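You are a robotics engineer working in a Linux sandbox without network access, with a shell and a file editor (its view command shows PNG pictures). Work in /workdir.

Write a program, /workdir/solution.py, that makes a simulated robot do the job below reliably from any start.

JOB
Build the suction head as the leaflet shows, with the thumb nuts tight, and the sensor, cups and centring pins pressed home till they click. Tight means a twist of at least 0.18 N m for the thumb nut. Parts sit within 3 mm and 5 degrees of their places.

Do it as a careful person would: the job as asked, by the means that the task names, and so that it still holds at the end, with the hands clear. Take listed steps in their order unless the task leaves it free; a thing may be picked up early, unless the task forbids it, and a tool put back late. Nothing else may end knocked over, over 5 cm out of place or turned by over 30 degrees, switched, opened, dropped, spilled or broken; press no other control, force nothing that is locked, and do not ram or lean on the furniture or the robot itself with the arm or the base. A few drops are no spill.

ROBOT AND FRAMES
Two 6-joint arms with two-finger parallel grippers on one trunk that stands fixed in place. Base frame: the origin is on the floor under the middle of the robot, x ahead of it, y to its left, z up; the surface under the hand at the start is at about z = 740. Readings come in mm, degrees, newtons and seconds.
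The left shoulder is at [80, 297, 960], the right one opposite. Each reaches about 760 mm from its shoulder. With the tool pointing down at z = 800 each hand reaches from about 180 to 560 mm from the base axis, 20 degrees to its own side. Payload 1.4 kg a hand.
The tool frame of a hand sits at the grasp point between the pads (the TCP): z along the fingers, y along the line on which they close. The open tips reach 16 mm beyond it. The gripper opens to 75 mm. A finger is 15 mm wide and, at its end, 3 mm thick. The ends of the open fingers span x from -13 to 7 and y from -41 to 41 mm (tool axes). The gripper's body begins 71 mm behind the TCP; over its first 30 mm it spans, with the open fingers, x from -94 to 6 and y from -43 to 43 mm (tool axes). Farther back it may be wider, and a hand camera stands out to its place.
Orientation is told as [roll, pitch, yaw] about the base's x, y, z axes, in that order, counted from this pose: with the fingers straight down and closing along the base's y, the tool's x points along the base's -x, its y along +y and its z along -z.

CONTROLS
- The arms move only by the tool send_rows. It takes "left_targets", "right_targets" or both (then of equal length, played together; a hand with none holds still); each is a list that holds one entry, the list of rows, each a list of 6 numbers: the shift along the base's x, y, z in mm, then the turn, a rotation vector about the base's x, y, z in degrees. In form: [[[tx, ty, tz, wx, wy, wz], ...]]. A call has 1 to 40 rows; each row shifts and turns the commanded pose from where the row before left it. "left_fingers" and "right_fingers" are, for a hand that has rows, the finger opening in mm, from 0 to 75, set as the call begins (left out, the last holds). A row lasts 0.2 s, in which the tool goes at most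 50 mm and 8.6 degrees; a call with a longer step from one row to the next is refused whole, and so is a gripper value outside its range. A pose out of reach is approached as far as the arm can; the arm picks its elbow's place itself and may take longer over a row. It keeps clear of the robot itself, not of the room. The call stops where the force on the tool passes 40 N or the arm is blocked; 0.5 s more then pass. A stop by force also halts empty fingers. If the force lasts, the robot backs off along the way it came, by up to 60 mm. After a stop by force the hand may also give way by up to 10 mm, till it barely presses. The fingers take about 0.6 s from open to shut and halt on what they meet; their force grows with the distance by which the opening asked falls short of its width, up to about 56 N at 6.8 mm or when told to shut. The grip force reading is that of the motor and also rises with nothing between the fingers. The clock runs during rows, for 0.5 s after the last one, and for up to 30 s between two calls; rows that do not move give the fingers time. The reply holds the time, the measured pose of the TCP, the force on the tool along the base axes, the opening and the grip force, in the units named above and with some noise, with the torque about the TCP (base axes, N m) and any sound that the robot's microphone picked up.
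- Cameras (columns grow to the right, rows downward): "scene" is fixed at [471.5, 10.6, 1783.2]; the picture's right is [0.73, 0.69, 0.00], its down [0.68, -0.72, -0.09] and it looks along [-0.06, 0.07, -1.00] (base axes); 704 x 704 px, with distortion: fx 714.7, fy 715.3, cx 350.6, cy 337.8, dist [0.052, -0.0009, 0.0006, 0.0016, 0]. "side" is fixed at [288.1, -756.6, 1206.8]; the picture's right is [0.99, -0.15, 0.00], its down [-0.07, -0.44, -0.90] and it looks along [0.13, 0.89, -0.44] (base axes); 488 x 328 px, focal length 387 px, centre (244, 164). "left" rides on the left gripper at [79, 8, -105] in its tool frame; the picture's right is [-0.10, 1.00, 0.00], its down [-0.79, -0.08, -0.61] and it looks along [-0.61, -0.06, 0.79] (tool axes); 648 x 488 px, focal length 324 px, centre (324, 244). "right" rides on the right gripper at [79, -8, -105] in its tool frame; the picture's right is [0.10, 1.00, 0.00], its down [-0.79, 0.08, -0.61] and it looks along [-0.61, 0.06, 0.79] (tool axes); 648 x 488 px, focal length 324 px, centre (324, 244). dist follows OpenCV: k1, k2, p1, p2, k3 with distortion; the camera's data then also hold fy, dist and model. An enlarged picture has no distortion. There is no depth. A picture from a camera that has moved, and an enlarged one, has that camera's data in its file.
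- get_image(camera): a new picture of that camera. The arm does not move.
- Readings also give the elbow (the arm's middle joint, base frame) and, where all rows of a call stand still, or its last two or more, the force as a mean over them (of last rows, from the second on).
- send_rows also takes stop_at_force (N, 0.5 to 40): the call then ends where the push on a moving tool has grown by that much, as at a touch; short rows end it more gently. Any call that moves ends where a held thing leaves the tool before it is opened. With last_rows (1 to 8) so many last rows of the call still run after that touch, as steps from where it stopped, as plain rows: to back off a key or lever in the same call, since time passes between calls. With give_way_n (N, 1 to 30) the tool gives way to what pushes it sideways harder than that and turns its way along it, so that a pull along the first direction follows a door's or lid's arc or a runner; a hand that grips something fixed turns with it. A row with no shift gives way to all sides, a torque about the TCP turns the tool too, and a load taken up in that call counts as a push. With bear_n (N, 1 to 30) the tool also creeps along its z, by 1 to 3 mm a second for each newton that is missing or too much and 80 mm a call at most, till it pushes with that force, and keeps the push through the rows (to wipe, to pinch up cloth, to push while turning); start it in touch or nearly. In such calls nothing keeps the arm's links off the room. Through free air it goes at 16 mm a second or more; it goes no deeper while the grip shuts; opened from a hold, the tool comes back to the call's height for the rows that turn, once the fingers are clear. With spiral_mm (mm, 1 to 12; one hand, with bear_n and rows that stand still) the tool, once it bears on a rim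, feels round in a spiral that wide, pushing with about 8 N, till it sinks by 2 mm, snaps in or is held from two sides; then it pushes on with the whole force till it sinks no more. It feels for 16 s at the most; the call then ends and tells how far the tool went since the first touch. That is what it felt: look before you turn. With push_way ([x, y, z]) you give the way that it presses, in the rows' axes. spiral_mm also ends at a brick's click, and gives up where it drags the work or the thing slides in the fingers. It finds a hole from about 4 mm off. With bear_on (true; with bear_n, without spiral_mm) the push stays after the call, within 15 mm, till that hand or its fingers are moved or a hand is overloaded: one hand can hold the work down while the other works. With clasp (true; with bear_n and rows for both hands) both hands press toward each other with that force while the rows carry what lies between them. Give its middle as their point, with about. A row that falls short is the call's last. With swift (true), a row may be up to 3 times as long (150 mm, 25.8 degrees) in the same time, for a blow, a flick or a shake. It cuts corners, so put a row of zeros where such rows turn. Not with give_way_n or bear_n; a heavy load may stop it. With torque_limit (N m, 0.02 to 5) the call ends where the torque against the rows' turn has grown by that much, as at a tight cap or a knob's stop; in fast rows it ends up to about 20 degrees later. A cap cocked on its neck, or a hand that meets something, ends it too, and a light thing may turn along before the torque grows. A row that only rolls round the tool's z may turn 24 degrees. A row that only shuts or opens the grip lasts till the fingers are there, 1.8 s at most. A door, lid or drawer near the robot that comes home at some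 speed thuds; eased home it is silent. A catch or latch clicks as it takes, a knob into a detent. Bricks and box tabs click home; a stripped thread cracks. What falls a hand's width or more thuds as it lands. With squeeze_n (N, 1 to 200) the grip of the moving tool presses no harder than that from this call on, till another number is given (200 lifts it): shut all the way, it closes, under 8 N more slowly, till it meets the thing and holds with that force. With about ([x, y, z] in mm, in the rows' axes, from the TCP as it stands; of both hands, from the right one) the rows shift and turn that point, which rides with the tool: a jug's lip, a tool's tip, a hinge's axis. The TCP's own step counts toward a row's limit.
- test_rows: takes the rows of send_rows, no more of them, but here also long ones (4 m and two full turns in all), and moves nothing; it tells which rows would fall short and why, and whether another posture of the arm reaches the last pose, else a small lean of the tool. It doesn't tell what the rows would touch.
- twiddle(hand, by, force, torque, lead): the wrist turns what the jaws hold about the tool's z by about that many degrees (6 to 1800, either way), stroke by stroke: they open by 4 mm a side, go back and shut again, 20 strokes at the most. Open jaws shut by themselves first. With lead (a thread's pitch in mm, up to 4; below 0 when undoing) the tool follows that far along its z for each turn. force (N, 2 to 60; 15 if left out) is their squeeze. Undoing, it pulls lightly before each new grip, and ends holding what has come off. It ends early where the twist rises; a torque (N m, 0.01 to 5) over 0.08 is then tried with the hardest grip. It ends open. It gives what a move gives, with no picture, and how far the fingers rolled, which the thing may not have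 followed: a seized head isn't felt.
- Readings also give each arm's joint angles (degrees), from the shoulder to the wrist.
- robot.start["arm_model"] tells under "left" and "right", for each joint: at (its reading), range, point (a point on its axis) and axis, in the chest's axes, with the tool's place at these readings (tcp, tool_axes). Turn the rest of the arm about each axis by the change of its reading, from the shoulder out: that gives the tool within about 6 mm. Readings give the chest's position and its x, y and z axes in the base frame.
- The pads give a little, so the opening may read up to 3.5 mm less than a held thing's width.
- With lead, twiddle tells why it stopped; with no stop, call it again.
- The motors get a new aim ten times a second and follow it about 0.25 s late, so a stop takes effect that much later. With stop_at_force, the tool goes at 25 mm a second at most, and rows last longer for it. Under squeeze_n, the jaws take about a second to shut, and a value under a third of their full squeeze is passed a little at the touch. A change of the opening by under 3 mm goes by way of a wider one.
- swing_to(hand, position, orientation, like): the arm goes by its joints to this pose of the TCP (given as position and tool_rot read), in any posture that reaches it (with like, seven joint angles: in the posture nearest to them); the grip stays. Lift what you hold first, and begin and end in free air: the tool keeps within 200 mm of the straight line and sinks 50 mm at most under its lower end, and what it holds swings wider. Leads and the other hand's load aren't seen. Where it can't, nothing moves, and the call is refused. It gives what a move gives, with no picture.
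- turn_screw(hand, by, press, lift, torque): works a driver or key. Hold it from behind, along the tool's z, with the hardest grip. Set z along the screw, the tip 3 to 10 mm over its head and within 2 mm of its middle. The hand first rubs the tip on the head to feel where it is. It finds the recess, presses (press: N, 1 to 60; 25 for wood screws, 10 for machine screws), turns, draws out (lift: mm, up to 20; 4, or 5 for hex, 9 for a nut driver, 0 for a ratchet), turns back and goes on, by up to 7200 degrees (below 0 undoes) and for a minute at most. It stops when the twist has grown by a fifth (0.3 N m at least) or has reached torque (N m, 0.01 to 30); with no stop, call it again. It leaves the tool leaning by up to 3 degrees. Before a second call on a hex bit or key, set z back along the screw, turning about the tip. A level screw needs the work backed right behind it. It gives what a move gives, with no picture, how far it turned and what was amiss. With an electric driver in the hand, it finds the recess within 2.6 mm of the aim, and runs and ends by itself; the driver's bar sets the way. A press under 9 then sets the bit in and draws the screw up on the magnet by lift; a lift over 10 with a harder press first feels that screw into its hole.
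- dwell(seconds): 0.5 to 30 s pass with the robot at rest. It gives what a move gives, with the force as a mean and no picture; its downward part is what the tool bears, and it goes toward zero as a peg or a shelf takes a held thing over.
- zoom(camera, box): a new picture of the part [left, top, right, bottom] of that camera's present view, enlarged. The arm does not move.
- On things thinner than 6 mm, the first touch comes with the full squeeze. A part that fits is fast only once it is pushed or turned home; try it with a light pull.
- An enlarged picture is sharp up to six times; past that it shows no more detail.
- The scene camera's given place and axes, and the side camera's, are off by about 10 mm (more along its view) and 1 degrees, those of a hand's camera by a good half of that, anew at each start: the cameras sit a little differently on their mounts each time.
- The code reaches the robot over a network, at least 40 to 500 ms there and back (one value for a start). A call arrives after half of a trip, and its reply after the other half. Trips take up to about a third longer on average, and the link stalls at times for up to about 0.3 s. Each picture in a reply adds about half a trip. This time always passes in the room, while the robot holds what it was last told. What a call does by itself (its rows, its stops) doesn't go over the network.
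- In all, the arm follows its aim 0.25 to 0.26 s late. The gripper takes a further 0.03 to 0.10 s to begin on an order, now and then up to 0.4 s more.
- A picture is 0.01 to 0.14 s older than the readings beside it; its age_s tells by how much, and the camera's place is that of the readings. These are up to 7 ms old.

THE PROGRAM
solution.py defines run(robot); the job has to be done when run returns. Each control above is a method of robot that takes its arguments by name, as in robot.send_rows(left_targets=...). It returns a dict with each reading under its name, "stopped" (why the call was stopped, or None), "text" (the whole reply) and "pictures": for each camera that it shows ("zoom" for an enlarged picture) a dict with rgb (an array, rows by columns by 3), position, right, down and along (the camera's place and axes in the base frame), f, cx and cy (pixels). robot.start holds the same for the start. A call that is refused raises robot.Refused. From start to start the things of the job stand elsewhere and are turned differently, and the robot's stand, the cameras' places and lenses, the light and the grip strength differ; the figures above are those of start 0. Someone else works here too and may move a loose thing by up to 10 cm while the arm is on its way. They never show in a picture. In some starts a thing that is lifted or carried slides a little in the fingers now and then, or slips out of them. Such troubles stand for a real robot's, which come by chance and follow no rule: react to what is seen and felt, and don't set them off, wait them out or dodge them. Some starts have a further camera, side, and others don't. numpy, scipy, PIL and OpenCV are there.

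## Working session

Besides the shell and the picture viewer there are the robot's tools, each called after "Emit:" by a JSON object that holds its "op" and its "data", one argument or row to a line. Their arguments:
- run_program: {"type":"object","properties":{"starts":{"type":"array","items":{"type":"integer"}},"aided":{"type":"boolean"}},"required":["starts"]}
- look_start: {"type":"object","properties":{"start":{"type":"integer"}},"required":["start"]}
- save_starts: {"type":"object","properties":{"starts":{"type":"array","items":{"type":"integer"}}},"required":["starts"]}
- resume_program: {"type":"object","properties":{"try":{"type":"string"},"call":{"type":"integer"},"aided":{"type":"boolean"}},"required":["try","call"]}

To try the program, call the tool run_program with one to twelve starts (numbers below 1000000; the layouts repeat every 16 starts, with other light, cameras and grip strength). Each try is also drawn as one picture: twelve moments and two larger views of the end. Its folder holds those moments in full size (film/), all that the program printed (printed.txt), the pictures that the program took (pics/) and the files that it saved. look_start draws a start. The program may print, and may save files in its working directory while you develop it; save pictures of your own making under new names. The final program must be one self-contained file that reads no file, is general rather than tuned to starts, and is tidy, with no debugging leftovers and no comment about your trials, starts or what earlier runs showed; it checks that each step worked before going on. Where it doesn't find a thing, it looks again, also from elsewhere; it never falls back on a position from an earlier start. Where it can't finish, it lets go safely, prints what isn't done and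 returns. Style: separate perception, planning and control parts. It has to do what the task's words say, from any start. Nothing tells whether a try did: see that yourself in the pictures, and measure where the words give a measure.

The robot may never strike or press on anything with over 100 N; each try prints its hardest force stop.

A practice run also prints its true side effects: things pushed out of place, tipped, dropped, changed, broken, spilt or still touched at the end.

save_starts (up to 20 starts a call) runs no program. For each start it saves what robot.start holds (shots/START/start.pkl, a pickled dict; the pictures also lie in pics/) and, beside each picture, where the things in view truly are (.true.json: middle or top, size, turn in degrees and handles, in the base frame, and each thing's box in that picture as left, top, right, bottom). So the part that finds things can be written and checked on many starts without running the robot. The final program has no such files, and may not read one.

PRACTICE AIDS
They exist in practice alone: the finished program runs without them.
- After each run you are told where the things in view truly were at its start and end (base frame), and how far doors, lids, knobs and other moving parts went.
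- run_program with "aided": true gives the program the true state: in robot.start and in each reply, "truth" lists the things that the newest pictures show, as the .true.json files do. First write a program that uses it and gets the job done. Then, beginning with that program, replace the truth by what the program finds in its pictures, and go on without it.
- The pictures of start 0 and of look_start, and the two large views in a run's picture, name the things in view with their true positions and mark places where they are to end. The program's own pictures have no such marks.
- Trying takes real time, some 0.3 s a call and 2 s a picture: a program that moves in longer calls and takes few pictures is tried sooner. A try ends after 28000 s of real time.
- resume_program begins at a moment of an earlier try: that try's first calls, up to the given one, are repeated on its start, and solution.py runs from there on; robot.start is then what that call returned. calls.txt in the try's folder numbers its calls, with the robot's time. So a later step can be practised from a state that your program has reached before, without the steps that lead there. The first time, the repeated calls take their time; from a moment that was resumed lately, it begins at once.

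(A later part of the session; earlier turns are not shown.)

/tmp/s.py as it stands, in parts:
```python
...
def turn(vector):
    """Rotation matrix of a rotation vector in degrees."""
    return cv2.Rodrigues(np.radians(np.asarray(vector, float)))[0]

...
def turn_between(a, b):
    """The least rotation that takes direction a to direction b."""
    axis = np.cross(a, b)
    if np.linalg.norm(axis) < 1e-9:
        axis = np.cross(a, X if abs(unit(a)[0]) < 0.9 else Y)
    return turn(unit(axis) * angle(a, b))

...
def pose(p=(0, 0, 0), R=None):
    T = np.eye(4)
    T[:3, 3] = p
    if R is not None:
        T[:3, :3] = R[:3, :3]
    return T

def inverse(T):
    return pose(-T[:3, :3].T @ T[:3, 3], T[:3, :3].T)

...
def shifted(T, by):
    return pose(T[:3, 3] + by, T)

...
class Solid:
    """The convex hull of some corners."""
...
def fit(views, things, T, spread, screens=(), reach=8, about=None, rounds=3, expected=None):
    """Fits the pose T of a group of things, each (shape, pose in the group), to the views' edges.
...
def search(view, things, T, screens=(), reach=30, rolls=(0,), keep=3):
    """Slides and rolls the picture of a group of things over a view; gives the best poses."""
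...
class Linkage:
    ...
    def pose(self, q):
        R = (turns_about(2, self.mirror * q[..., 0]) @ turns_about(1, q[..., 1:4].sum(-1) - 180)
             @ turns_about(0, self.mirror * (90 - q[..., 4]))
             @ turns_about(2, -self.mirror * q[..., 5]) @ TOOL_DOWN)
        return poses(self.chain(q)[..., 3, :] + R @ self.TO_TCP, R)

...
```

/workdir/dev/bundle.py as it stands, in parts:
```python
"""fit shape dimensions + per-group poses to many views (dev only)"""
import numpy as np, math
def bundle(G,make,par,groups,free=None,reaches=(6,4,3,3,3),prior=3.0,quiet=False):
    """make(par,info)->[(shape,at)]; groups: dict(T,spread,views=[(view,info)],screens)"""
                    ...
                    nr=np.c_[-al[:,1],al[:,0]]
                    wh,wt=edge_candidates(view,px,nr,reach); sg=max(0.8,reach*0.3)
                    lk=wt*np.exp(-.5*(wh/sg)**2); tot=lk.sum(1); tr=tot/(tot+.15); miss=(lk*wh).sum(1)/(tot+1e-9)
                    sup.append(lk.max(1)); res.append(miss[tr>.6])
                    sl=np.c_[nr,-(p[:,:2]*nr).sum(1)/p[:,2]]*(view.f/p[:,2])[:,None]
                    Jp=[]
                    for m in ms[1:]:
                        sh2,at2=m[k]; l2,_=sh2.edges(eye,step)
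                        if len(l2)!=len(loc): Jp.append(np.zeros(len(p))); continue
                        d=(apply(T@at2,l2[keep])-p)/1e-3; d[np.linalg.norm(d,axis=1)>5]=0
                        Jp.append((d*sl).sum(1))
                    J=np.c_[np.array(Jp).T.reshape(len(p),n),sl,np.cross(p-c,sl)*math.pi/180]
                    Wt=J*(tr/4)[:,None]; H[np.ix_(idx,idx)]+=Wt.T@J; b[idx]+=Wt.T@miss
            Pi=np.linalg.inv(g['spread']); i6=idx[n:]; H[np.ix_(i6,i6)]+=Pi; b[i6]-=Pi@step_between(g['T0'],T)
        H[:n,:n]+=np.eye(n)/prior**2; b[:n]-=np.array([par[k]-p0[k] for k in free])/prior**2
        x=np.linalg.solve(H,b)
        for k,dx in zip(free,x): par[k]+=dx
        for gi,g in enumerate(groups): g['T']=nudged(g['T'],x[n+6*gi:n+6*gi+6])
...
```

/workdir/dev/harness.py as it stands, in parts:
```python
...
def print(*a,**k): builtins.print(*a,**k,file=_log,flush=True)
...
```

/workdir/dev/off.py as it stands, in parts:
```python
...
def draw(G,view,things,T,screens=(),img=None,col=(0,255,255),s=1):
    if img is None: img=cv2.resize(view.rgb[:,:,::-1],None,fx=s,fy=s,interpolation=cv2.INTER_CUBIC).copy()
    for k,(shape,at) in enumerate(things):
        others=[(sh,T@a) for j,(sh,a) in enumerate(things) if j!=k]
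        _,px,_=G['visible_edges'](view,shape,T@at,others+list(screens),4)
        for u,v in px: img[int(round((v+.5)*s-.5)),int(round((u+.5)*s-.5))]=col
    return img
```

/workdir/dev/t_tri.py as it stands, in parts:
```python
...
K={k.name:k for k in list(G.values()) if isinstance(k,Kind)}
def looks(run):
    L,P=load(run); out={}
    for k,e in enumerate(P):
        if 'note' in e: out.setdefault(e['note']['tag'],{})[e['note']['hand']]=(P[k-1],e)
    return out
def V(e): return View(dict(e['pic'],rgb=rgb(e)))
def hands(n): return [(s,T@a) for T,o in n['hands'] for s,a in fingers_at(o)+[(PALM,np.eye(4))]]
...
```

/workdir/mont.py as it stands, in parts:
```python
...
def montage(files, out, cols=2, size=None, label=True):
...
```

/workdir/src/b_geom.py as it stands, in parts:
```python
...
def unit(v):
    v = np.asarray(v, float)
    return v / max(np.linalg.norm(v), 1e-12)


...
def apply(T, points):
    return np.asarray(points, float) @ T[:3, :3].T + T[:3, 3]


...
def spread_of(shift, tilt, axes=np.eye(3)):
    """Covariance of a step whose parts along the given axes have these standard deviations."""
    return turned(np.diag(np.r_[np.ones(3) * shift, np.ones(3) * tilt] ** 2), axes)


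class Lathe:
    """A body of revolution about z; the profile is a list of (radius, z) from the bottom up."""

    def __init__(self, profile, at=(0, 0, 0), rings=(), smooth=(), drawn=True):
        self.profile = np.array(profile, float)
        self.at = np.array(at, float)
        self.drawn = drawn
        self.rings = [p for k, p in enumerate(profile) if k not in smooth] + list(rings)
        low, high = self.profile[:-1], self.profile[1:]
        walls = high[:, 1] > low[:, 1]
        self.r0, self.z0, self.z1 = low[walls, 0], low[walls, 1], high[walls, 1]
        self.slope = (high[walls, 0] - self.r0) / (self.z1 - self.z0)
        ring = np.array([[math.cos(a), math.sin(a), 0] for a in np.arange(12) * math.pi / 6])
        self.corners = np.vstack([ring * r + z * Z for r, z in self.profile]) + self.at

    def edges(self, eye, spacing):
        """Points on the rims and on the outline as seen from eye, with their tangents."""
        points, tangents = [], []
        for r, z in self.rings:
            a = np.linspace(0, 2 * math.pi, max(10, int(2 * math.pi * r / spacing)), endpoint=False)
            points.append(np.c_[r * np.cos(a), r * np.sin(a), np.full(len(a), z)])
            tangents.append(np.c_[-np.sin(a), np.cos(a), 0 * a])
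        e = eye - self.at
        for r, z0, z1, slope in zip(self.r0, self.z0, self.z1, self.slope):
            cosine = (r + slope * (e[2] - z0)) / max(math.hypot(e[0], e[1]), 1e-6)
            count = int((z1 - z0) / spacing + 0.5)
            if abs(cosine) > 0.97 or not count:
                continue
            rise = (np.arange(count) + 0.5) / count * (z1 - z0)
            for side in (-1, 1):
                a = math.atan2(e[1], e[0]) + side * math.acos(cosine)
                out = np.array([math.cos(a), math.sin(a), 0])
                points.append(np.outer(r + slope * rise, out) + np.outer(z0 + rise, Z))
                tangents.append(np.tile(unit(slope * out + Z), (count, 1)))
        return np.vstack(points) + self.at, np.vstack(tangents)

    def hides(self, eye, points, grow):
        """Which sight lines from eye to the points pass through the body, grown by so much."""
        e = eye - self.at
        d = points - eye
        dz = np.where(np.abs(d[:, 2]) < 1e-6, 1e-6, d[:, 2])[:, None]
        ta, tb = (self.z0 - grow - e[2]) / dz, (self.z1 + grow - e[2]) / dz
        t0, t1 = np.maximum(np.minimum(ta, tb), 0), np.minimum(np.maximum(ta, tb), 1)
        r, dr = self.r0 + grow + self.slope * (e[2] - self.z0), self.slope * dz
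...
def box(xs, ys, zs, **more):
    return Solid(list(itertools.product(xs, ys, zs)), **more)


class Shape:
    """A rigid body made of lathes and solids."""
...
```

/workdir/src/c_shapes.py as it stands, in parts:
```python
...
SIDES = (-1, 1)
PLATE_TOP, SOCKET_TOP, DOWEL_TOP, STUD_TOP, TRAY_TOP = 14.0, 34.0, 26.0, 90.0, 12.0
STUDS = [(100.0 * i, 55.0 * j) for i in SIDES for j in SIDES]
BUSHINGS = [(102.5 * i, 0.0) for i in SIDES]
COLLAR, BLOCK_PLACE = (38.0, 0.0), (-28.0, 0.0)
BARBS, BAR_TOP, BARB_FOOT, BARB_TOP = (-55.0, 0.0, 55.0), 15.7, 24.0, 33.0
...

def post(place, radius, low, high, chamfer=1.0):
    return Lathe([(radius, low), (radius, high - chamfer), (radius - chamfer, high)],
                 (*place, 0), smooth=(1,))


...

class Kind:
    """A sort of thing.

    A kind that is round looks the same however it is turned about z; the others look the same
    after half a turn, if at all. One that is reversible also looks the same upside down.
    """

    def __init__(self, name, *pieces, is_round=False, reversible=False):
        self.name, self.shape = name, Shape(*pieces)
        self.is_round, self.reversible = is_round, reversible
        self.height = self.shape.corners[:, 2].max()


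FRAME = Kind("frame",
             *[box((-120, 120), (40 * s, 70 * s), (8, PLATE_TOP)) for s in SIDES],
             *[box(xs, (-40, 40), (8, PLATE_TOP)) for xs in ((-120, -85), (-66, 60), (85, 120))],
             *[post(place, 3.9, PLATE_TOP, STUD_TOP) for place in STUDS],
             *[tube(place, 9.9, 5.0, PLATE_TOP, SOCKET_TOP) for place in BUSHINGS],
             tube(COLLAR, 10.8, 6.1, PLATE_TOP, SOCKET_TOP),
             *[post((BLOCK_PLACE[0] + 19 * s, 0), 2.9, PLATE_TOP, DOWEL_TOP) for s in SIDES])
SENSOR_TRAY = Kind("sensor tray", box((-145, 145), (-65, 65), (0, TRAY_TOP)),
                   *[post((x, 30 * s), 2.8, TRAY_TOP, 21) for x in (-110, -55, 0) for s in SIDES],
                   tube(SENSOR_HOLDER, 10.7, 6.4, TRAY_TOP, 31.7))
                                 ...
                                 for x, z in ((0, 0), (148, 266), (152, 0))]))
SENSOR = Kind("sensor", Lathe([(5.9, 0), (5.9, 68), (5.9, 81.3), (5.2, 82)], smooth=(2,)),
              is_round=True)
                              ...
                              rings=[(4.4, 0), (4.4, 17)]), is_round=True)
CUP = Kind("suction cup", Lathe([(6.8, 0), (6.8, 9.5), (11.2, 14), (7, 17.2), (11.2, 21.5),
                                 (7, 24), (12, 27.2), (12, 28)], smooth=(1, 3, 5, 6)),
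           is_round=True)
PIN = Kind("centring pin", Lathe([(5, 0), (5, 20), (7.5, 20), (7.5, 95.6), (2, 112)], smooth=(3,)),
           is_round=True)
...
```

Emit:
{"op": "run_program", "data": {
  "starts": [1,13,6,3],
  "aided": true
}}

```text
start 1: the program ran to its end; ended at 45 s after 28 calls; force stops 0; side effects: none; picture: runs/013_start1/film.png
truly, at the start (base frame, mm): suction head frame middle [446.0, 37.0, 785.0], turned -87.0 degrees; vacuum block middle [294.0, -274.0, 766.0], turned -47.0 degrees; spacer sleeve middle [386.0, 410.0, 762.0], turned 53.0 degrees; spacer sleeve middle [397.0, 250.0, 762.0], turned -88.0 degrees; spacer sleeve middle [407.0, 187.0, 762.0], turned 174.0 degrees; spacer sleeve middle [620.0, 52.0, 762.0], turned 68.0 degrees; cup rail middle [325.0, 109.0, 756.0], turned 83.0 degrees; cup rail middle [567.0, 32.0, 756.0], turned -93.0 degrees; tray sensor middle [517.0, -221.0, 793.0], turned 87.0 degrees; thumb nut middle [620.0, 250.0, 748.0], turned -58.0 degrees; thumb nut middle [274.0, 372.0, 748.0], turned 138.0 degrees; thumb nut middle [511.0, 247.0, 748.0], turned 149.0 degrees; thumb nut middle [635.0, 196.0, 748.0], turned -139.0 degrees; suction cup middle [491.0, -160.0, 766.0], turned -66.0 degrees; suction cup middle [474.0, -262.0, 754.0], turned 166.0 degrees; suction cup middle [347.0, -211.0, 766.0], turned 152.0 degrees
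truly, at the end (base frame, mm): suction head frame middle [446.0, 37.0, 785.0], turned -87.0 degrees; vacuum block middle [294.0, -274.0, 766.0], turned -47.0 degrees; spacer sleeve middle [386.0, 410.0, 762.0], turned 53.0 degrees; spacer sleeve middle [397.0, 250.0, 762.0], turned -88.0 degrees; spacer sleeve middle [407.0, 187.0, 762.0], turned 174.0 degrees; spacer sleeve middle [620.0, 52.0, 762.0], turned 68.0 degrees; cup rail middle [325.0, 109.0, 756.0], turned 83.0 degrees; cup rail middle [567.0, 32.0, 756.0], turned -93.0 degrees; tray sensor middle [517.0, -221.0, 793.0], turned 87.0 degrees; thumb nut middle [620.0, 250.0, 748.0], turned -58.0 degrees; thumb nut middle [274.0, 372.0, 748.0], turned 138.0 degrees; thumb nut middle [511.0, 247.0, 748.0], turned 149.0 degrees; thumb nut middle [635.0, 196.0, 748.0], turned -139.0 degrees; suction cup middle [491.0, -160.0, 766.0], turned -66.0 degrees; suction cup middle [474.0, -262.0, 754.0], turned 166.0 degrees; suction cup middle [347.0, -211.0, 766.0], turned 152.0 degrees

start 13: the program ran to its end; ended at 44 s after 22 calls; force stops 0; side effects: none; picture: runs/013_start13/film.png
truly, at the start (base frame, mm): suction head frame middle [484.0, 74.0, 785.0], turned -90.0 degrees; vacuum block middle [614.0, -268.0, 767.0], turned 54.0 degrees; spacer sleeve middle [312.0, 273.0, 762.0], turned -147.0 degrees; spacer sleeve middle [669.0, -7.0, 762.0], turned -78.0 degrees; spacer sleeve middle [359.0, 432.0, 762.0], turned -19.0 degrees; spacer sleeve middle [681.0, 383.0, 762.0], turned -24.0 degrees; cup rail middle [358.0, 112.0, 756.0], turned -88.0 degrees; cup rail middle [610.0, 71.0, 756.0], turned -85.0 degrees; tray sensor middle [595.0, -210.0, 793.0], turned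 90.0 degrees; thumb nut middle [648.0, 220.0, 748.0], turned 177.0 degrees; thumb nut middle [331.0, 385.0, 748.0], turned 65.0 degrees; thumb nut middle [487.0, 225.0, 748.0], turned 155.0 degrees; thumb nut middle [318.0, 341.0, 748.0], turned -90.0 degrees; suction cup middle [402.0, -132.0, 766.0], turned 117.0 degrees; suction cup middle [579.0, -171.0, 766.0], turned -14.0 degrees; suction cup middle [479.0, -135.0, 766.0], turned -156.0 degrees
truly, at the end (base frame, mm): suction head frame middle [484.0, 74.0, 785.0], turned -90.0 degrees; vacuum block middle [614.0, -268.0, 767.0], turned 54.0 degrees; spacer sleeve middle [312.0, 273.0, 762.0], turned -147.0 degrees; spacer sleeve middle [669.0, -7.0, 762.0], turned -78.0 degrees; spacer sleeve middle [359.0, 432.0, 762.0], turned -19.0 degrees; spacer sleeve middle [681.0, 383.0, 762.0], turned -24.0 degrees; cup rail middle [358.0, 112.0, 756.0], turned -88.0 degrees; cup rail middle [610.0, 71.0, 756.0], turned -85.0 degrees; tray sensor middle [595.0, -210.0, 793.0], turned 90.0 degrees; thumb nut middle [648.0, 220.0, 748.0], turned 177.0 degrees; thumb nut middle [331.0, 385.0, 748.0], turned 65.0 degrees; thumb nut middle [487.0, 225.0, 748.0], turned 155.0 degrees; thumb nut middle [318.0, 341.0, 748.0], turned -90.0 degrees; suction cup middle [402.0, -132.0, 766.0], turned 117.0 degrees; suction cup middle [579.0, -171.0, 766.0], turned -14.0 degrees; suction cup middle [479.0, -135.0, 766.0], turned -156.0 degrees

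start 6: the program ran to its end; ended at 3 s after 1 calls; force stops 0; side effects: none; picture: runs/013_start6/film.png
truly, at the start (base frame, mm): suction head frame middle [507.0, 4.0, 785.0], turned -89.0 degrees; vacuum block middle [682.0, -233.0, 760.0], turned -103.0 degrees; spacer sleeve middle [644.0, 194.0, 774.0], turned 178.0 degrees; spacer sleeve middle [622.0, 146.0, 762.0], turned -168.0 degrees; spacer sleeve middle [336.0, 247.0, 762.0], turned -137.0 degrees; spacer sleeve middle [389.0, 310.0, 762.0], turned 92.0 degrees; cup rail middle [360.0, 11.0, 756.0], turned -84.0 degrees; cup rail middle [631.0, -66.0, 756.0], turned -93.0 degrees; tray sensor middle [576.0, -335.0, 793.0], turned 89.0 degrees; thumb nut middle [407.0, 240.0, 760.0], turned 35.0 degrees; thumb nut middle [339.0, 194.0, 748.0], turned -123.0 degrees; thumb nut middle [560.0, 321.0, 748.0], turned -70.0 degrees; thumb nut middle [620.0, 267.0, 760.0], turned 156.0 degrees; suction cup middle [355.0, -339.0, 766.0], turned -151.0 degrees; suction cup middle [468.0, -180.0, 754.0], turned 151.0 degrees; suction cup middle [518.0, -306.0, 766.0], turned 90.0 degrees
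truly, at the end (base frame, mm): suction head frame middle [507.0, 4.0, 785.0], turned -89.0 degrees; vacuum block middle [682.0, -233.0, 760.0], turned -103.0 degrees; spacer sleeve middle [644.0, 194.0, 774.0], turned 178.0 degrees; spacer sleeve middle [622.0, 146.0, 762.0], turned -168.0 degrees; spacer sleeve middle [336.0, 247.0, 762.0], turned -137.0 degrees; spacer sleeve middle [389.0, 310.0, 762.0], turned 92.0 degrees; cup rail middle [360.0, 11.0, 756.0], turned -84.0 degrees; cup rail middle [631.0, -66.0, 756.0], turned -93.0 degrees; tray sensor middle [576.0, -335.0, 793.0], turned 89.0 degrees; thumb nut middle [407.0, 240.0, 760.0], turned 35.0 degrees; thumb nut middle [339.0, 194.0, 748.0], turned -123.0 degrees; thumb nut middle [560.0, 321.0, 748.0], turned -70.0 degrees; thumb nut middle [620.0, 267.0, 760.0], turned 156.0 degrees; suction cup middle [355.0, -339.0, 766.0], turned -151.0 degrees; suction cup middle [468.0, -180.0, 754.0], turned 151.0 degrees; suction cup middle [518.0, -306.0, 766.0], turned 90.0 degrees
EXC AssertionError(array([nan, nan, nan, nan, nan, nan]))

start 3: the program ran to its end; ended at 45 s after 22 calls; force stops 0; side effects: none; picture: runs/013_start3/film.png
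truly, at the start (base frame, mm): suction head frame middle [428.0, -78.0, 785.0], turned -91.0 degrees; vacuum block middle [541.0, -245.0, 769.0], turned 57.0 degrees; spacer sleeve middle [635.0, 104.0, 762.0], turned 62.0 degrees; spacer sleeve middle [618.0, -6.0, 762.0], turned -176.0 degrees; spacer sleeve middle [498.0, 259.0, 762.0], turned -155.0 degrees; spacer sleeve middle [650.0, 168.0, 762.0], turned -134.0 degrees; cup rail middle [307.0, -109.0, 756.0], turned -97.0 degrees; cup rail middle [580.0, -75.0, 756.0], turned -90.0 degrees; tray sensor middle [545.0, -360.0, 793.0], turned 90.0 degrees; thumb nut middle [294.0, 84.0, 748.0], turned 1.0 degrees; thumb nut middle [567.0, 97.0, 760.0], turned -146.0 degrees; thumb nut middle [426.0, 227.0, 748.0], turned 91.0 degrees; thumb nut middle [586.0, 264.0, 748.0], turned -98.0 degrees; suction cup middle [284.0, -265.0, 754.0], turned 32.0 degrees; suction cup middle [556.0, -413.0, 754.0], turned 74.0 degrees; suction cup middle [501.0, -411.0, 754.0], turned 89.0 degrees
truly, at the end (base frame, mm): suction head frame middle [428.0, -78.0, 785.0], turned -91.0 degrees; vacuum block middle [541.0, -245.0, 769.0], turned 57.0 degrees; spacer sleeve middle [635.0, 104.0, 762.0], turned 62.0 degrees; spacer sleeve middle [618.0, -6.0, 762.0], turned -176.0 degrees; spacer sleeve middle [498.0, 259.0, 762.0], turned -155.0 degrees; spacer sleeve middle [650.0, 168.0, 762.0], turned -134.0 degrees; cup rail middle [307.0, -109.0, 756.0], turned -97.0 degrees; cup rail middle [580.0, -75.0, 756.0], turned -90.0 degrees; tray sensor middle [545.0, -360.0, 793.0], turned 90.0 degrees; thumb nut middle [294.0, 84.0, 748.0], turned 1.0 degrees; thumb nut middle [567.0, 97.0, 760.0], turned -146.0 degrees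; thumb nut middle [426.0, 227.0, 748.0], turned 91.0 degrees; thumb nut middle [586.0, 264.0, 748.0], turned -98.0 degrees; suction cup middle [284.0, -265.0, 754.0], turned 32.0 degrees; suction cup middle [556.0, -413.0, 754.0], turned 74.0 degrees; suction cup middle [501.0, -411.0, 754.0], turned 89.0 degrees
```

```bash
cd /workdir; python3 - <<'E'
import sys; sys.path.insert(0,'dev')
from t_tri import *
ims=[]
for r in('013_start1','013_start13','013_start3'):
    for tag,d in looks(r).items():
        e=list(d.values())[0][1]; im=cv2.imread(e['file'])[::-1,::-1]; im=(255*(im/255.)**.75).astype('uint8')[44:444,124:524].copy(); cv2.putText(im,tag,(5,20),0,0.6,(0,255,255),1); ims.append(im)
print(len(ims)); montage(ims[:20],'v/a.png',5)
E
```

```text
17
```

View /workdir/v/a.png

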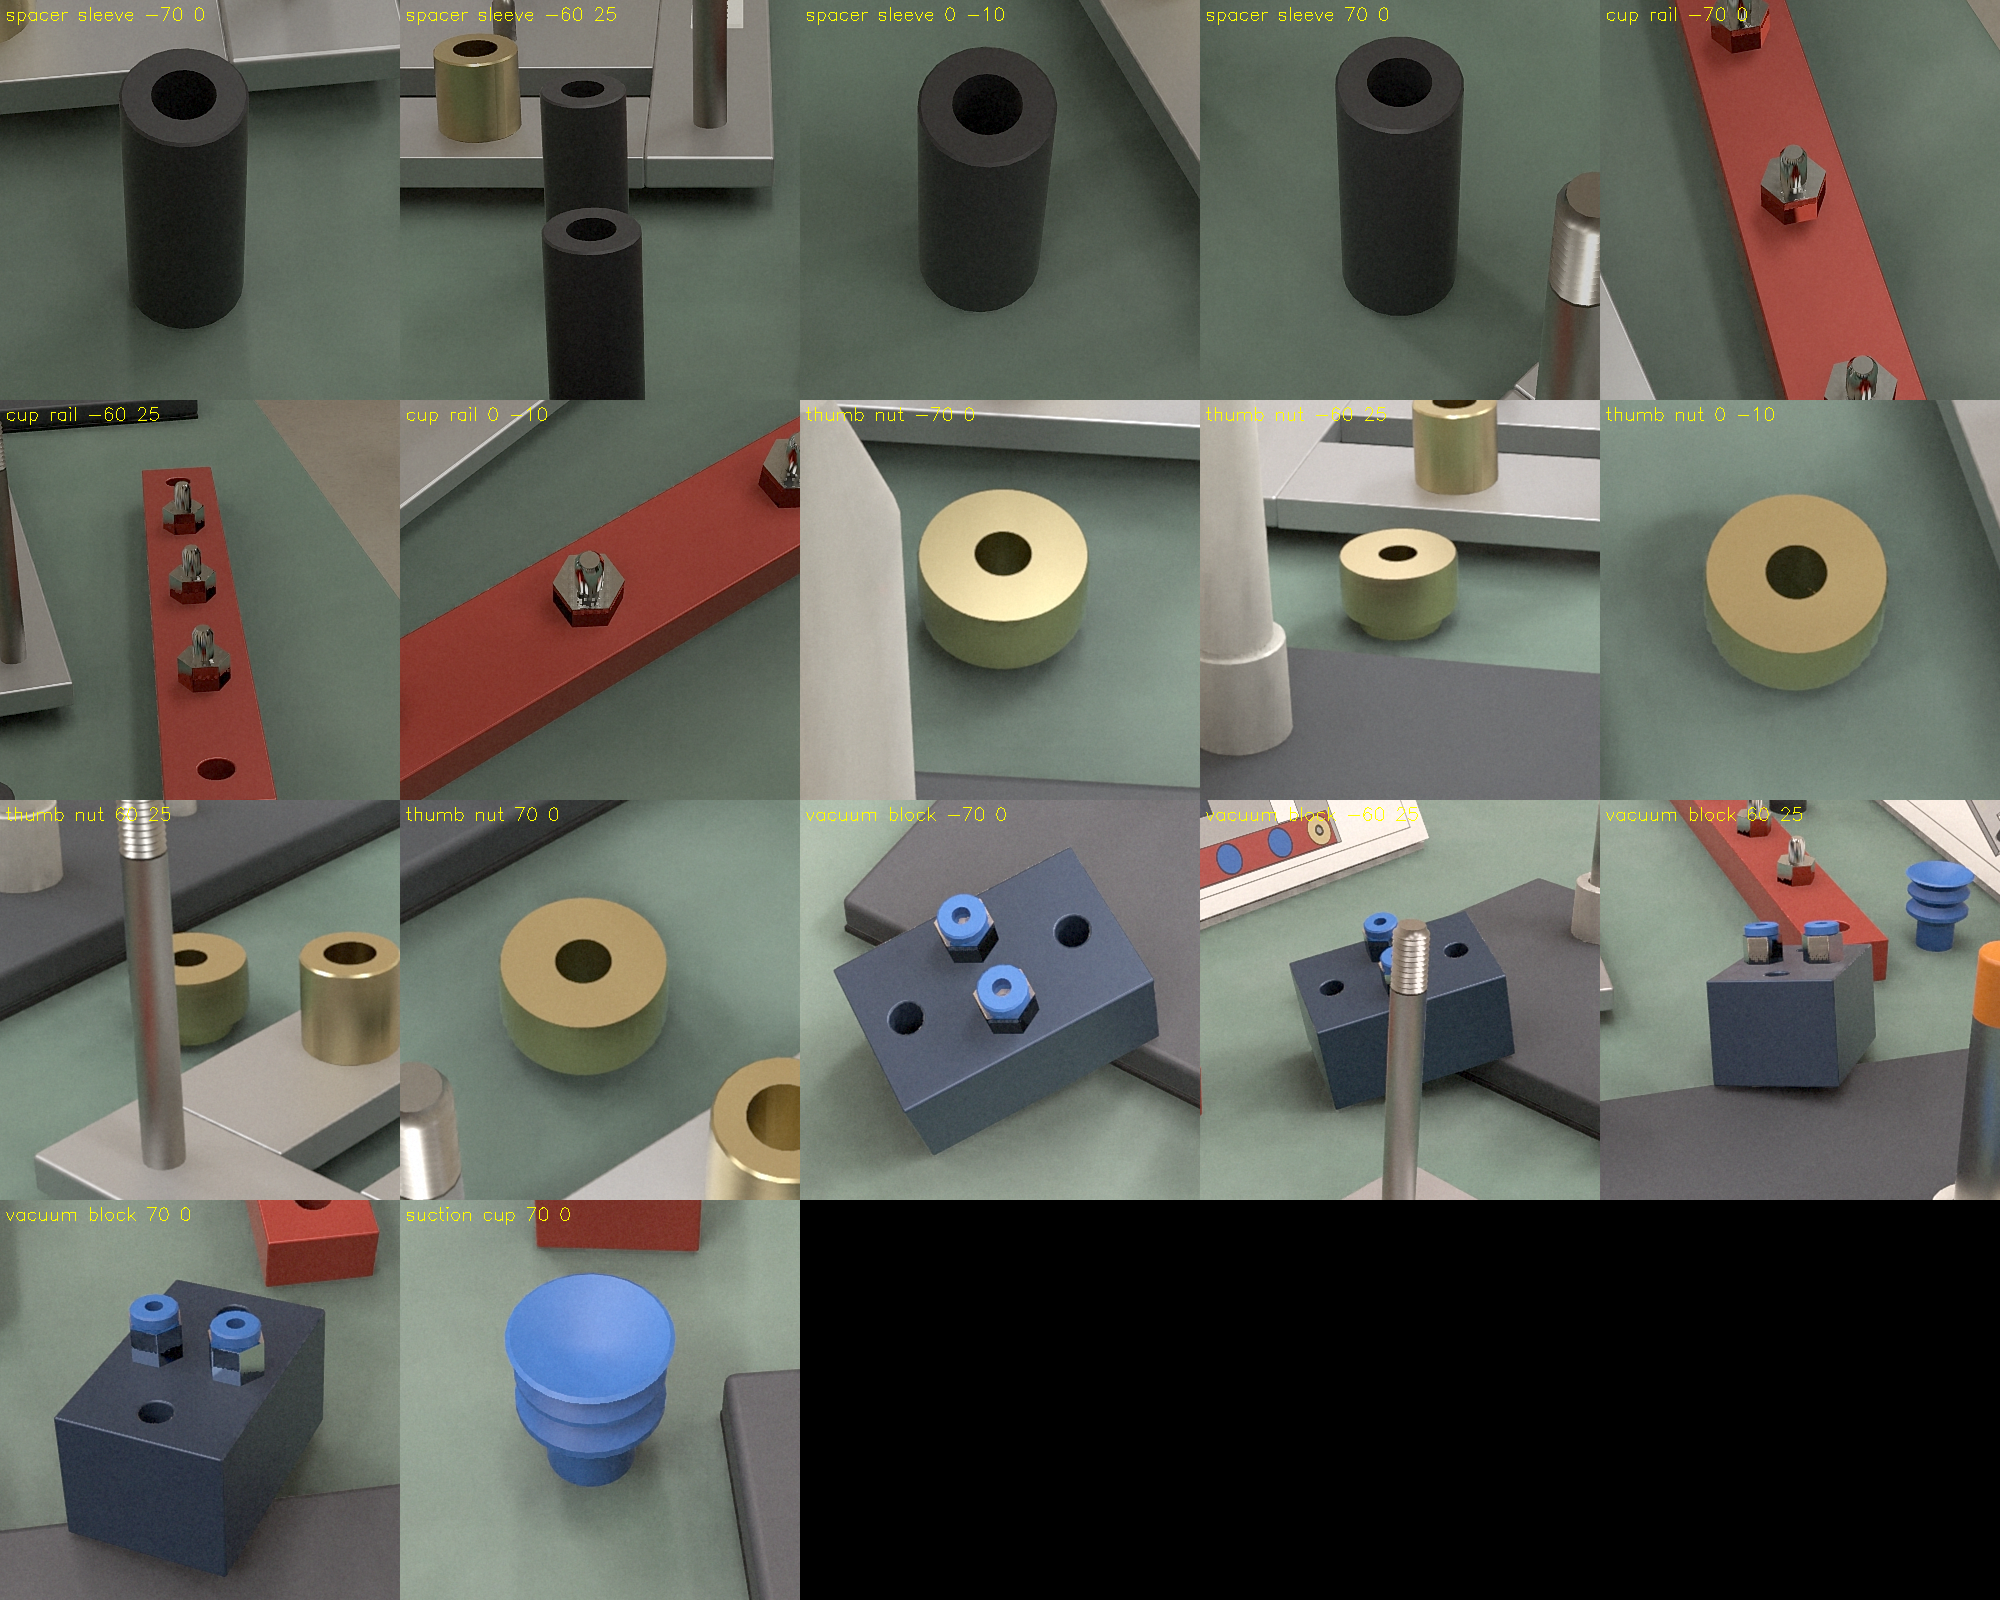

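```bash
cd /workdir; python3 - <<'E'
s=open('src/b_geom.py').read()
a=s.index('class Lathe:'); b=s.index('        e = eye - self.at\n        for r, z0')
s=s[:a]+'''class Lathe:
    """A body of revolution about z.

    The profile lists (radius, z) from the bottom up, with a third number where that corner is
    chamfered by so much. A chamfer of zero marks a soft bend, which shows only as an outline.
    rings are further circles that can be seen on it.
    """

    def __init__(self, profile, at=(0, 0, 0), rings=(), drawn=True):
        self.at, self.drawn = np.array(at, float), drawn
        self.rings = [(ring, "always", None) for ring in rings]
        bends = np.array([(0, profile[0][1]), *[p[:2] for p in profile], (0, profile[-1][1])], float)
        outline = []
        for before, bend, after, (_, _, *chamfer) in zip(bends, bends[1:], bends[2:], profile):
            ways = np.array([unit(bend - before), unit(after - bend)])
            if not chamfer or not chamfer[0]:
                outline.append(bend)
                self.rings.append((bend, "outline" if chamfer else "always", ways))
                continue
            low, high = bend - chamfer[0] * ways[0], bend + chamfer[0] * ways[1]
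            outline += [low, high]
            self.rings += [(low, "outline", np.array([ways[0], unit(high - low)])),
                           (high, "outline", np.array([unit(high - low), ways[1]])),
                           ((low + high) / 2, "crease", ways)]
        self.profile = np.array(outline)
        low, high = self.profile[:-1], self.profile[1:]
        walls = high[:, 1] > low[:, 1]
        self.r0, self.z0, self.z1 = low[walls, 0], low[walls, 1], high[walls, 1]
        self.slope = (high[walls, 0] - self.r0) / (self.z1 - self.z0)
        ring = np.array([[math.cos(a), math.sin(a), 0] for a in np.arange(12) * math.pi / 6])
        self.corners = np.vstack([ring * r + z * Z for r, z in bends[1:-1]]) + self.at

    def edges(self, eye, spacing):
        """Points on the rims and on the outline as seen from eye, with their tangents."""
        points, tangents = [], []
'''+'''        e = eye - self.at
        for (r, z), shows, ways in self.rings:
            a = np.arange(max(10, int(2 * math.pi * r / spacing)))
            cos, sin = np.cos(2 * math.pi / len(a) * a), np.sin(2 * math.pi / len(a) * a)
            if shows != "always":
                below, above = ways[:, 1:] * (e[0] * cos + e[1] * sin - r) - ways[:, :1] * (e[2] - z)
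                keep = below * above < 0 if shows == "outline" \\
                    else np.minimum(below, above) > 0.25 * np.linalg.norm(e)
                cos, sin = cos[keep], sin[keep]
            points.append(np.array([r * cos, r * sin, z + 0 * cos]).T)
            tangents.append(np.array([-sin, cos, 0 * cos]).T)
'''+s[b+len('        e = eye - self.at\n'):]
open('src/b_geom.py','w').write(s)
s=open('src/c_shapes.py').read()
a=s.index('def post('); b=s.index('class Kind:')
s=s[:a]+'''def post(place, radius, low, high, chamfer=0.6):
    return Lathe([(radius, low), (radius, high, chamfer)], (*place, 0))


def tube(place, radius, bore, low, high, chamfer=0.5):
    return Lathe([(radius, low), (radius, high, chamfer)], (*place, 0), rings=[(bore, high)])


def hole(place, radius, z):
    return Lathe([(radius, z - 0.01, 0), (radius, z)], (*place, 0))


'''+s[b:]
import re
s=s.replace("Lathe([(5.9, 0), (5.9, 68), (5.9, 81.3), (5.2, 82)], smooth=(2,))","Lathe([(5.9, 0), (5.9, 68), (5.9, 82, 0.7)])")
s=s.replace("""Lathe([(6.8, 0), (6.8, 9.5), (11.2, 14), (7, 17.2), (11.2, 21.5),
                                 (7, 24), (12, 27.2), (12, 28)], smooth=(1, 3, 5, 6))""","""Lathe([(6.8, 0), (6.8, 9.5, 0), (11.2, 14), (7, 17.2, 0), (11.2, 21.5),
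                                 (7, 24, 0), (12, 27.2, 0), (12, 28)])""")
s=s.replace("(7.5, 95.6), (2, 112)], smooth=(3,))","(7.5, 95.6, 0), (2, 112)])")
open('src/c_shapes.py','w').write(s)
s=open('dev/bundle.py').read()
s=s.replace("""                        if len(l2)!=len(loc): Jp.append(np.zeros(len(p))); continue
                        d=(apply(T@at2,l2[keep])-p)/1e-3; d[np.linalg.norm(d,axis=1)>5]=0""","""                        l2=l2[keep] if len(l2)==len(loc) else l2[cKDTree(l2).query(loc[keep])[1]]
                        d=(apply(T@at2,l2)-p)/1e-3; d[np.linalg.norm(d,axis=1)>5]=0""").replace("import numpy as np, math","import numpy as np, math\nfrom scipy.spatial import cKDTree")
open('dev/bundle.py','w').write(s)
E
cat > dev/m_frame2.py <<'E'
from t_tri import *
from bundle import bundle
def frame(p,i=None):
    b=p['b']; X_,Y_=p['X'],p['Y']
    return [(Shape(*[box((-X_,X_),(p['wy']*s,Y_*s),(b,14)) for s in SIDES],*[box(xs,(-p['wy'],p['wy']),(b,14)) for xs in((-X_,-p['w0']),(p['w1'],p['w2']),(p['w0'],X_))],
     *[Lathe([(p['sr'],14),(p['sr'],p['tz']),(p['tr'],p['tz']+.01,0),(p['tr'],p['cz'],0),(p['cr'],p['top'])],(*pl,0)) for pl in STUDS],
     *[tube((p['bx']*s,0),p['br'],p['bi'],14,p['bh'],p['bc']) for s in SIDES],tube((p['ox'],0),p['or'],p['oi'],14,p['oh'],p['oc']),
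     *[post((p['dx']+p['dd']*s,0),p['dr'],14,p['dh'],p['dc']) for s in SIDES]),np.eye(4))]
par={'b':6,'X':120,'Y':70,'wy':40,'w0':85,'w1':-66,'w2':60,'sr':3.95,'tz':75,'tr':3.9,'cz':88,'cr':3,'top':90,'bx':102.5,'br':10,'bi':5.3,'bh':34,'bc':.5,'ox':38,'or':11,'oi':6.3,'oh':34,'oc':.5,'dx':-28,'dd':19,'dr':2.95,'dh':26,'dc':.6}
if __name__=='__main__':
    groups=[]
    for run in('012_start16','012_start48','012_start64','013_start1','013_start13','013_start3'):
        for tag,d in list(looks(run).items())[:4]:
            for h,pair in d.items():
                vs=[V(e) for e in pair]; n=pair[1]['note']; sc=hands(n)+[(K[k].shape,T) for k,T in n['things']]
                f=fit(vs[:1],frame(par),n['frame'],spread_of(4,1),sc,8); f=fit(vs,frame(par),f.T,spread_of(4,1),sc,5)
                if f.support>.6: groups.append(dict(T=f.T,spread=spread_of(4,1),views=[(v,0) for v in vs],screens=sc))
    groups=groups[::2]; print(len(groups)); par=bundle(G,frame,par,groups,reaches=(6,4,3,3))
E
time python3 dev/m_frame2.py
```

```text
18
support 0.81 rms 0.42 b=6.37(0.04) X=119.86(0.03) Y=69.71(0.03) wy=39.97(0.02) w0=85.12(0.03) w1=-66.06(0.15) w2=59.97(0.03) sr=3.96(0.01) tz=75.25(0.11) tr=3.95(0.02) cz=87.86(0.15) cr=3.02(0.02) top=89.75(0.10) bx=102.44(0.03) br=9.89(0.02) bi=5.15(0.04) bh=33.55(0.05) bc=-0.05(0.02) ox=38.06(0.03) or=10.82(0.02) oi=6.32(0.03) oh=34.05(0.05) oc=0.31(0.08) dx=-27.85(0.11) dd=19.08(0.09) dr=2.76(0.07) dh=26.93(0.23) dc=2.26(0.33)
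real	0m33.660s
user	0m33.515s
sys	0m1.016s
```

```bash
cd /workdir; python3 - <<'E'
s=open('src/c_shapes.py').read()
a=s.index('FRAME = Kind'); b=s.index('SENSOR_TRAY =')
s=s[:a]+'''FRAME = Kind("frame",
             *[box((-119.9, 119.9), (40 * s, 69.8 * s), (6.4, PLATE_TOP)) for s in SIDES],
             *[box(xs, (-40, 40), (6.4, PLATE_TOP)) for xs in ((-119.9, -85), (-66, 60), (85, 119.9))],
             *[Lathe([(3.95, PLATE_TOP), (3.95, 75.2), (3.95, 87.9, 0), (3.0, 89.8)], (*place, 0))
               for place in STUDS],
             *[tube(place, 9.9, 5.2, PLATE_TOP, 33.8, 0.3) for place in BUSHINGS],
             tube(COLLAR, 10.85, 6.3, PLATE_TOP, SOCKET_TOP, 0.3),
             *[post((BLOCK_PLACE[0] + 19 * s, 0), 2.85, PLATE_TOP, DOWEL_TOP, 1.0) for s in SIDES])
'''+s[b:]
open('src/c_shapes.py','w').write(s)
E
cat > dev/m_parts2.py <<'E'
from t_tri import *
from bundle import bundle
I=np.eye(4)
def cup(p,i=None): return [(Shape(Lathe([(p['rn'],0),(p['rn'],p['zn'],0),(p['r1'],p['z1']),(p['w1'],p['y1'],0),(p['r2'],p['z2']),(p['w2'],p['y2'],0),(p['r'],p['zl'],0),(p['r'],p['h'])])),I)]
def nut(p,i=None): return [(Shape(Lathe([(p['rh'],0),(p['rh'],p['zh'],0),(p['r'],p['zh'],p['c0']),(p['r'],p['h'],0),(p['rt'],p['h']+.3)],rings=[(p['ri'],p['h']+.3),(p['ri'],0)])),I)]
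def sleeve(p,i=None): return [(Shape(Lathe([(p['r'],0,p['c']),(p['r'],p['h'],p['c'])],rings=[(p['ri'],p['h'])])),I)]
def pin(p,i=None): return [(Shape(Lathe([(p['rs'],0,p['c']),(p['rs'],p['zs'],0),(p['r'],p['zs']),(p['r'],p['zc'],0),(p['rt'],p['h'])])),I)]
def block(p,i=None): return [(Shape(box((-p['x'],p['x']),(-p['y'],p['y']),(0,p['h'])),*[hole((19*s,0),p['hr'],p['h']) for s in SIDES],*[tube((0,9*s),p['fr'],p['fi'],p['fz'],p['ft'],.4) for s in SIDES],*[Lathe([(5.5,30),(5.5,37)],(0,y*9,0),drawn=False) for y in(-1,1)]),I)]
def hexa(x,r,z0,z1): return Solid([(x+r*math.cos(a),r*math.sin(a),z) for a in np.radians(np.arange(30,360,60)) for z in(z0,z1)])
def rail(p,i=None): return [(Shape(box((-p['x'],p['x']),(-p['y'],p['y']),(0,p['h'])),*[hole((100*s,0),p['hr'],p['h']) for s in SIDES],*[hexa(x,p['xr'],p['h'],p['xz']) for x in BARBS],*[post((x,0),p['br'],p['xz'],p['bt'],.6) for x in BARBS]),I)]
M={'suction cup':(cup,dict(rn=6.8,zn=9.5,r1=11.2,z1=14,w1=7,y1=17.2,r2=11.2,z2=21.5,w2=7,y2=24,r=12,zl=27.2,h=28)),'thumb nut':(nut,dict(rh=8.6,zh=4.6,r=12.7,c0=.5,h=16.4,rt=12.3,ri=4.3)),'spacer sleeve':(sleeve,dict(r=8.9,c=.5,h=45,ri=4.5)),
'centring pin':(pin,dict(rs=4.9,c=.8,zs=20,r=7.5,zc=95.6,rt=2,h=112)),'vacuum block':(block,dict(x=28,y=18,h=30,hr=3.4,fr=5,fz=37.8,fi=1.8,ft=41)),'cup rail':(rail,dict(x=115,y=14,h=15.7,hr=4.6,xr=7.5,xz=23,br=2.8,bt=33))}
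def gather(name,run,tags):
    make,par=M[name]; th=make(par); sh=th[0][0]; obs=[]
    for tag,d in looks(run).items():
        if not tags(tag): continue
        for h,pair in d.items():
            vs=[V(e) for e in pair]; n=pair[1]['note']; T=n['things'][0][1]
            f=fit(vs[:1],[(FRAME.shape,I)],n['frame'],spread_of(4,1),hands(n)+[(sh,T)],8); f=fit(vs,[(FRAME.shape,I)],f.T,spread_of(4,1),hands(n)+[(sh,T)],5); sc=hands(n)+[(FRAME.shape,f.T)]
            Ts=[f.T@inverse(n['frame'])@T if run[:3]=='013' or h=='right' else T]
            if name=='vacuum block': Ts=[Ts[0]@pose([0,0,28],turn(20*turn(a*Z)@X))@pose([0,0,-20.5]) for a in range(0,360,45)]
            sp=spread_of(4,8 if name=='vacuum block' else 2)
            g=max((fit(vs[:1],th,t,sp,sc,6) for T in Ts for t in [T]+search(vs[0],th,T,sc,10,keep=1)),key=lambda g:g.support); g=fit(vs,th,g.T,sp,sc,14); g=fit(vs,th,g.T,sp,sc,5)
            if f.support>.55 and f.count>150 and g.support>.45: obs.append((vs,f,g,sc))
    return obs
def tri(obs,sh):
    A=np.eye(3)*1e-6;b=np.zeros(3); o=[]
    for vs,f,g,sc in obs:
        rel=inverse(f.T)@g.T; m=apply(rel,sh.middle); ray=unit(m-inverse(f.T)[:3,3]); Pm=np.eye(3)-np.outer(ray,ray); A+=Pm; b+=Pm@m; o.append((m,ray))
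    m=np.linalg.solve(A,b); print('  mid',m,'depth',np.array([(x[0]-m)@x[1] for x in o]),'side',np.array([np.linalg.norm(np.cross(x[0]-m,x[1])) for x in o])); return m
SETS={'spacer sleeve':[('013_start1',lambda t:'sleeve' in t and '-60' not in t)]+[('012_start16',lambda t,k=k:t==k) for k in('hover0','pressed0','pressed1')],'thumb nut':[('013_start13',lambda t:1)]+[('012_start48',lambda t,k=k:t==k) for k in('hover0','hover1')],
 'centring pin':[('012_start64',lambda t,k=k:t==k) for k in('hover0','pressed0','hover1')],'vacuum block':[('013_start3',lambda t:'block' in t)],'cup rail':[('013_start1',lambda t:'rail' in t)]}
if __name__=='__main__':
  ims=[]
  for name in SETS:
    if len(sys.argv)>1 and sys.argv[1] not in name: continue
    make,par=M[name]; sh=make(par)[0][0]; groups=[]; print(name)
    for run,tags in SETS[name]:
        obs=gather(name,run,tags)
        if len(obs)<2: continue
        m=tri(obs,sh)
        for vs,f,g,sc in obs:
            c=apply(g.T,sh.middle); T=shifted(g.T,unit(c)*(np.linalg.norm(apply(f.T,m))-np.linalg.norm(c))); ax=turn_between(Z,c)
            groups.append(dict(T=T,spread=spread_of([1,1,.3],2,ax),views=[(vs[1],0)],screens=sc))
    par=bundle(G,make,par,groups,reaches=(8,6,5,4,3,3),prior=1.0)
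    ims+=[draw(G,g['views'][0][0],make(par),g['T'],g['screens']) for g in groups[:3]]
  montage(ims,'/workdir/v/a.png',3)
E
time python3 dev/m_parts2.py
```

```text
spacer sleeve
  mid [-152.33  -29.54   22.6 ] depth [-1.44 -0.61 -3.32] side [0.05 0.07 0.03]
  mid [100.38  56.22 123.89] depth [ 0.7 -0.1] side [0.1 0.1]
  mid [100.8   57.96 112.33] depth [ 1.14 -0.12] side [0.19 0.19]
  mid [101.74  58.68 112.25] depth [0.98 0.12] side [0.13 0.13]
support 0.83 rms 0.44 r=8.93(0.01) c=0.25(0.07) h=44.02(0.27) ri=4.58(0.02)
thumb nut
  mid [-150.67    1.63    8.87] depth [-1.95 -3.98 -1.73 -3.2  -2.09] side [0.1  0.1  0.07 0.13 0.14]
  mid [101.96  56.48 113.57] depth [-1.02  0.62] side [0.31 0.31]
  mid [101.05  57.42 115.02] depth [-0.86  0.91] side [0.32 0.32]
support 0.84 rms 0.34 rh=8.83(0.13) zh=4.63(0.24) r=12.63(0.02) c0=0.19(0.28) h=16.43(0.12) rt=12.54(0.03) ri=4.30(0.02)
centring pin
  mid [102.99  -1.06 101.43] depth [ 0.2  -0.32] side [0.17 0.17]
  mid [103.3    2.92  90.68] depth [-0.92 -1.16] side [0.02 0.02]
  mid [103.23  -0.16 102.45] depth [ 0.1  -0.59] side [0.17 0.17]
support 0.80 rms 0.28 rs=4.97(0.02) c=1.11(0.28) zs=20.31(0.21) r=7.50(0.02) zc=95.60(1.00) rt=2.00(1.00) h=112.00(1.00)
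vacuum block
  mid [165.58 115.61  29.29] depth [1.94 1.86 1.89 1.04] side [0.25 0.12 0.28 0.19]
support 0.78 rms 0.48 x=27.88(0.04) y=17.86(0.03) h=29.70(0.08) hr=3.47(0.04) fr=5.08(0.03) fz=37.75(0.11) fi=1.83(0.07) ft=40.91(0.10)
cup rail
  mid [ -79.46 -116.14   16.76] depth [11.13  1.53  0.95] side [0.23 0.15 0.13]
support 0.72 rms 0.51 x=115.02(0.29) y=13.76(0.02) h=15.69(0.11) hr=4.86(0.13) xr=7.51(0.03) xz=23.73(0.14) br=2.64(0.03) bt=32.74(0.15)
real	0m16.266s
user	0m16.138s
sys	0m0.312s
```

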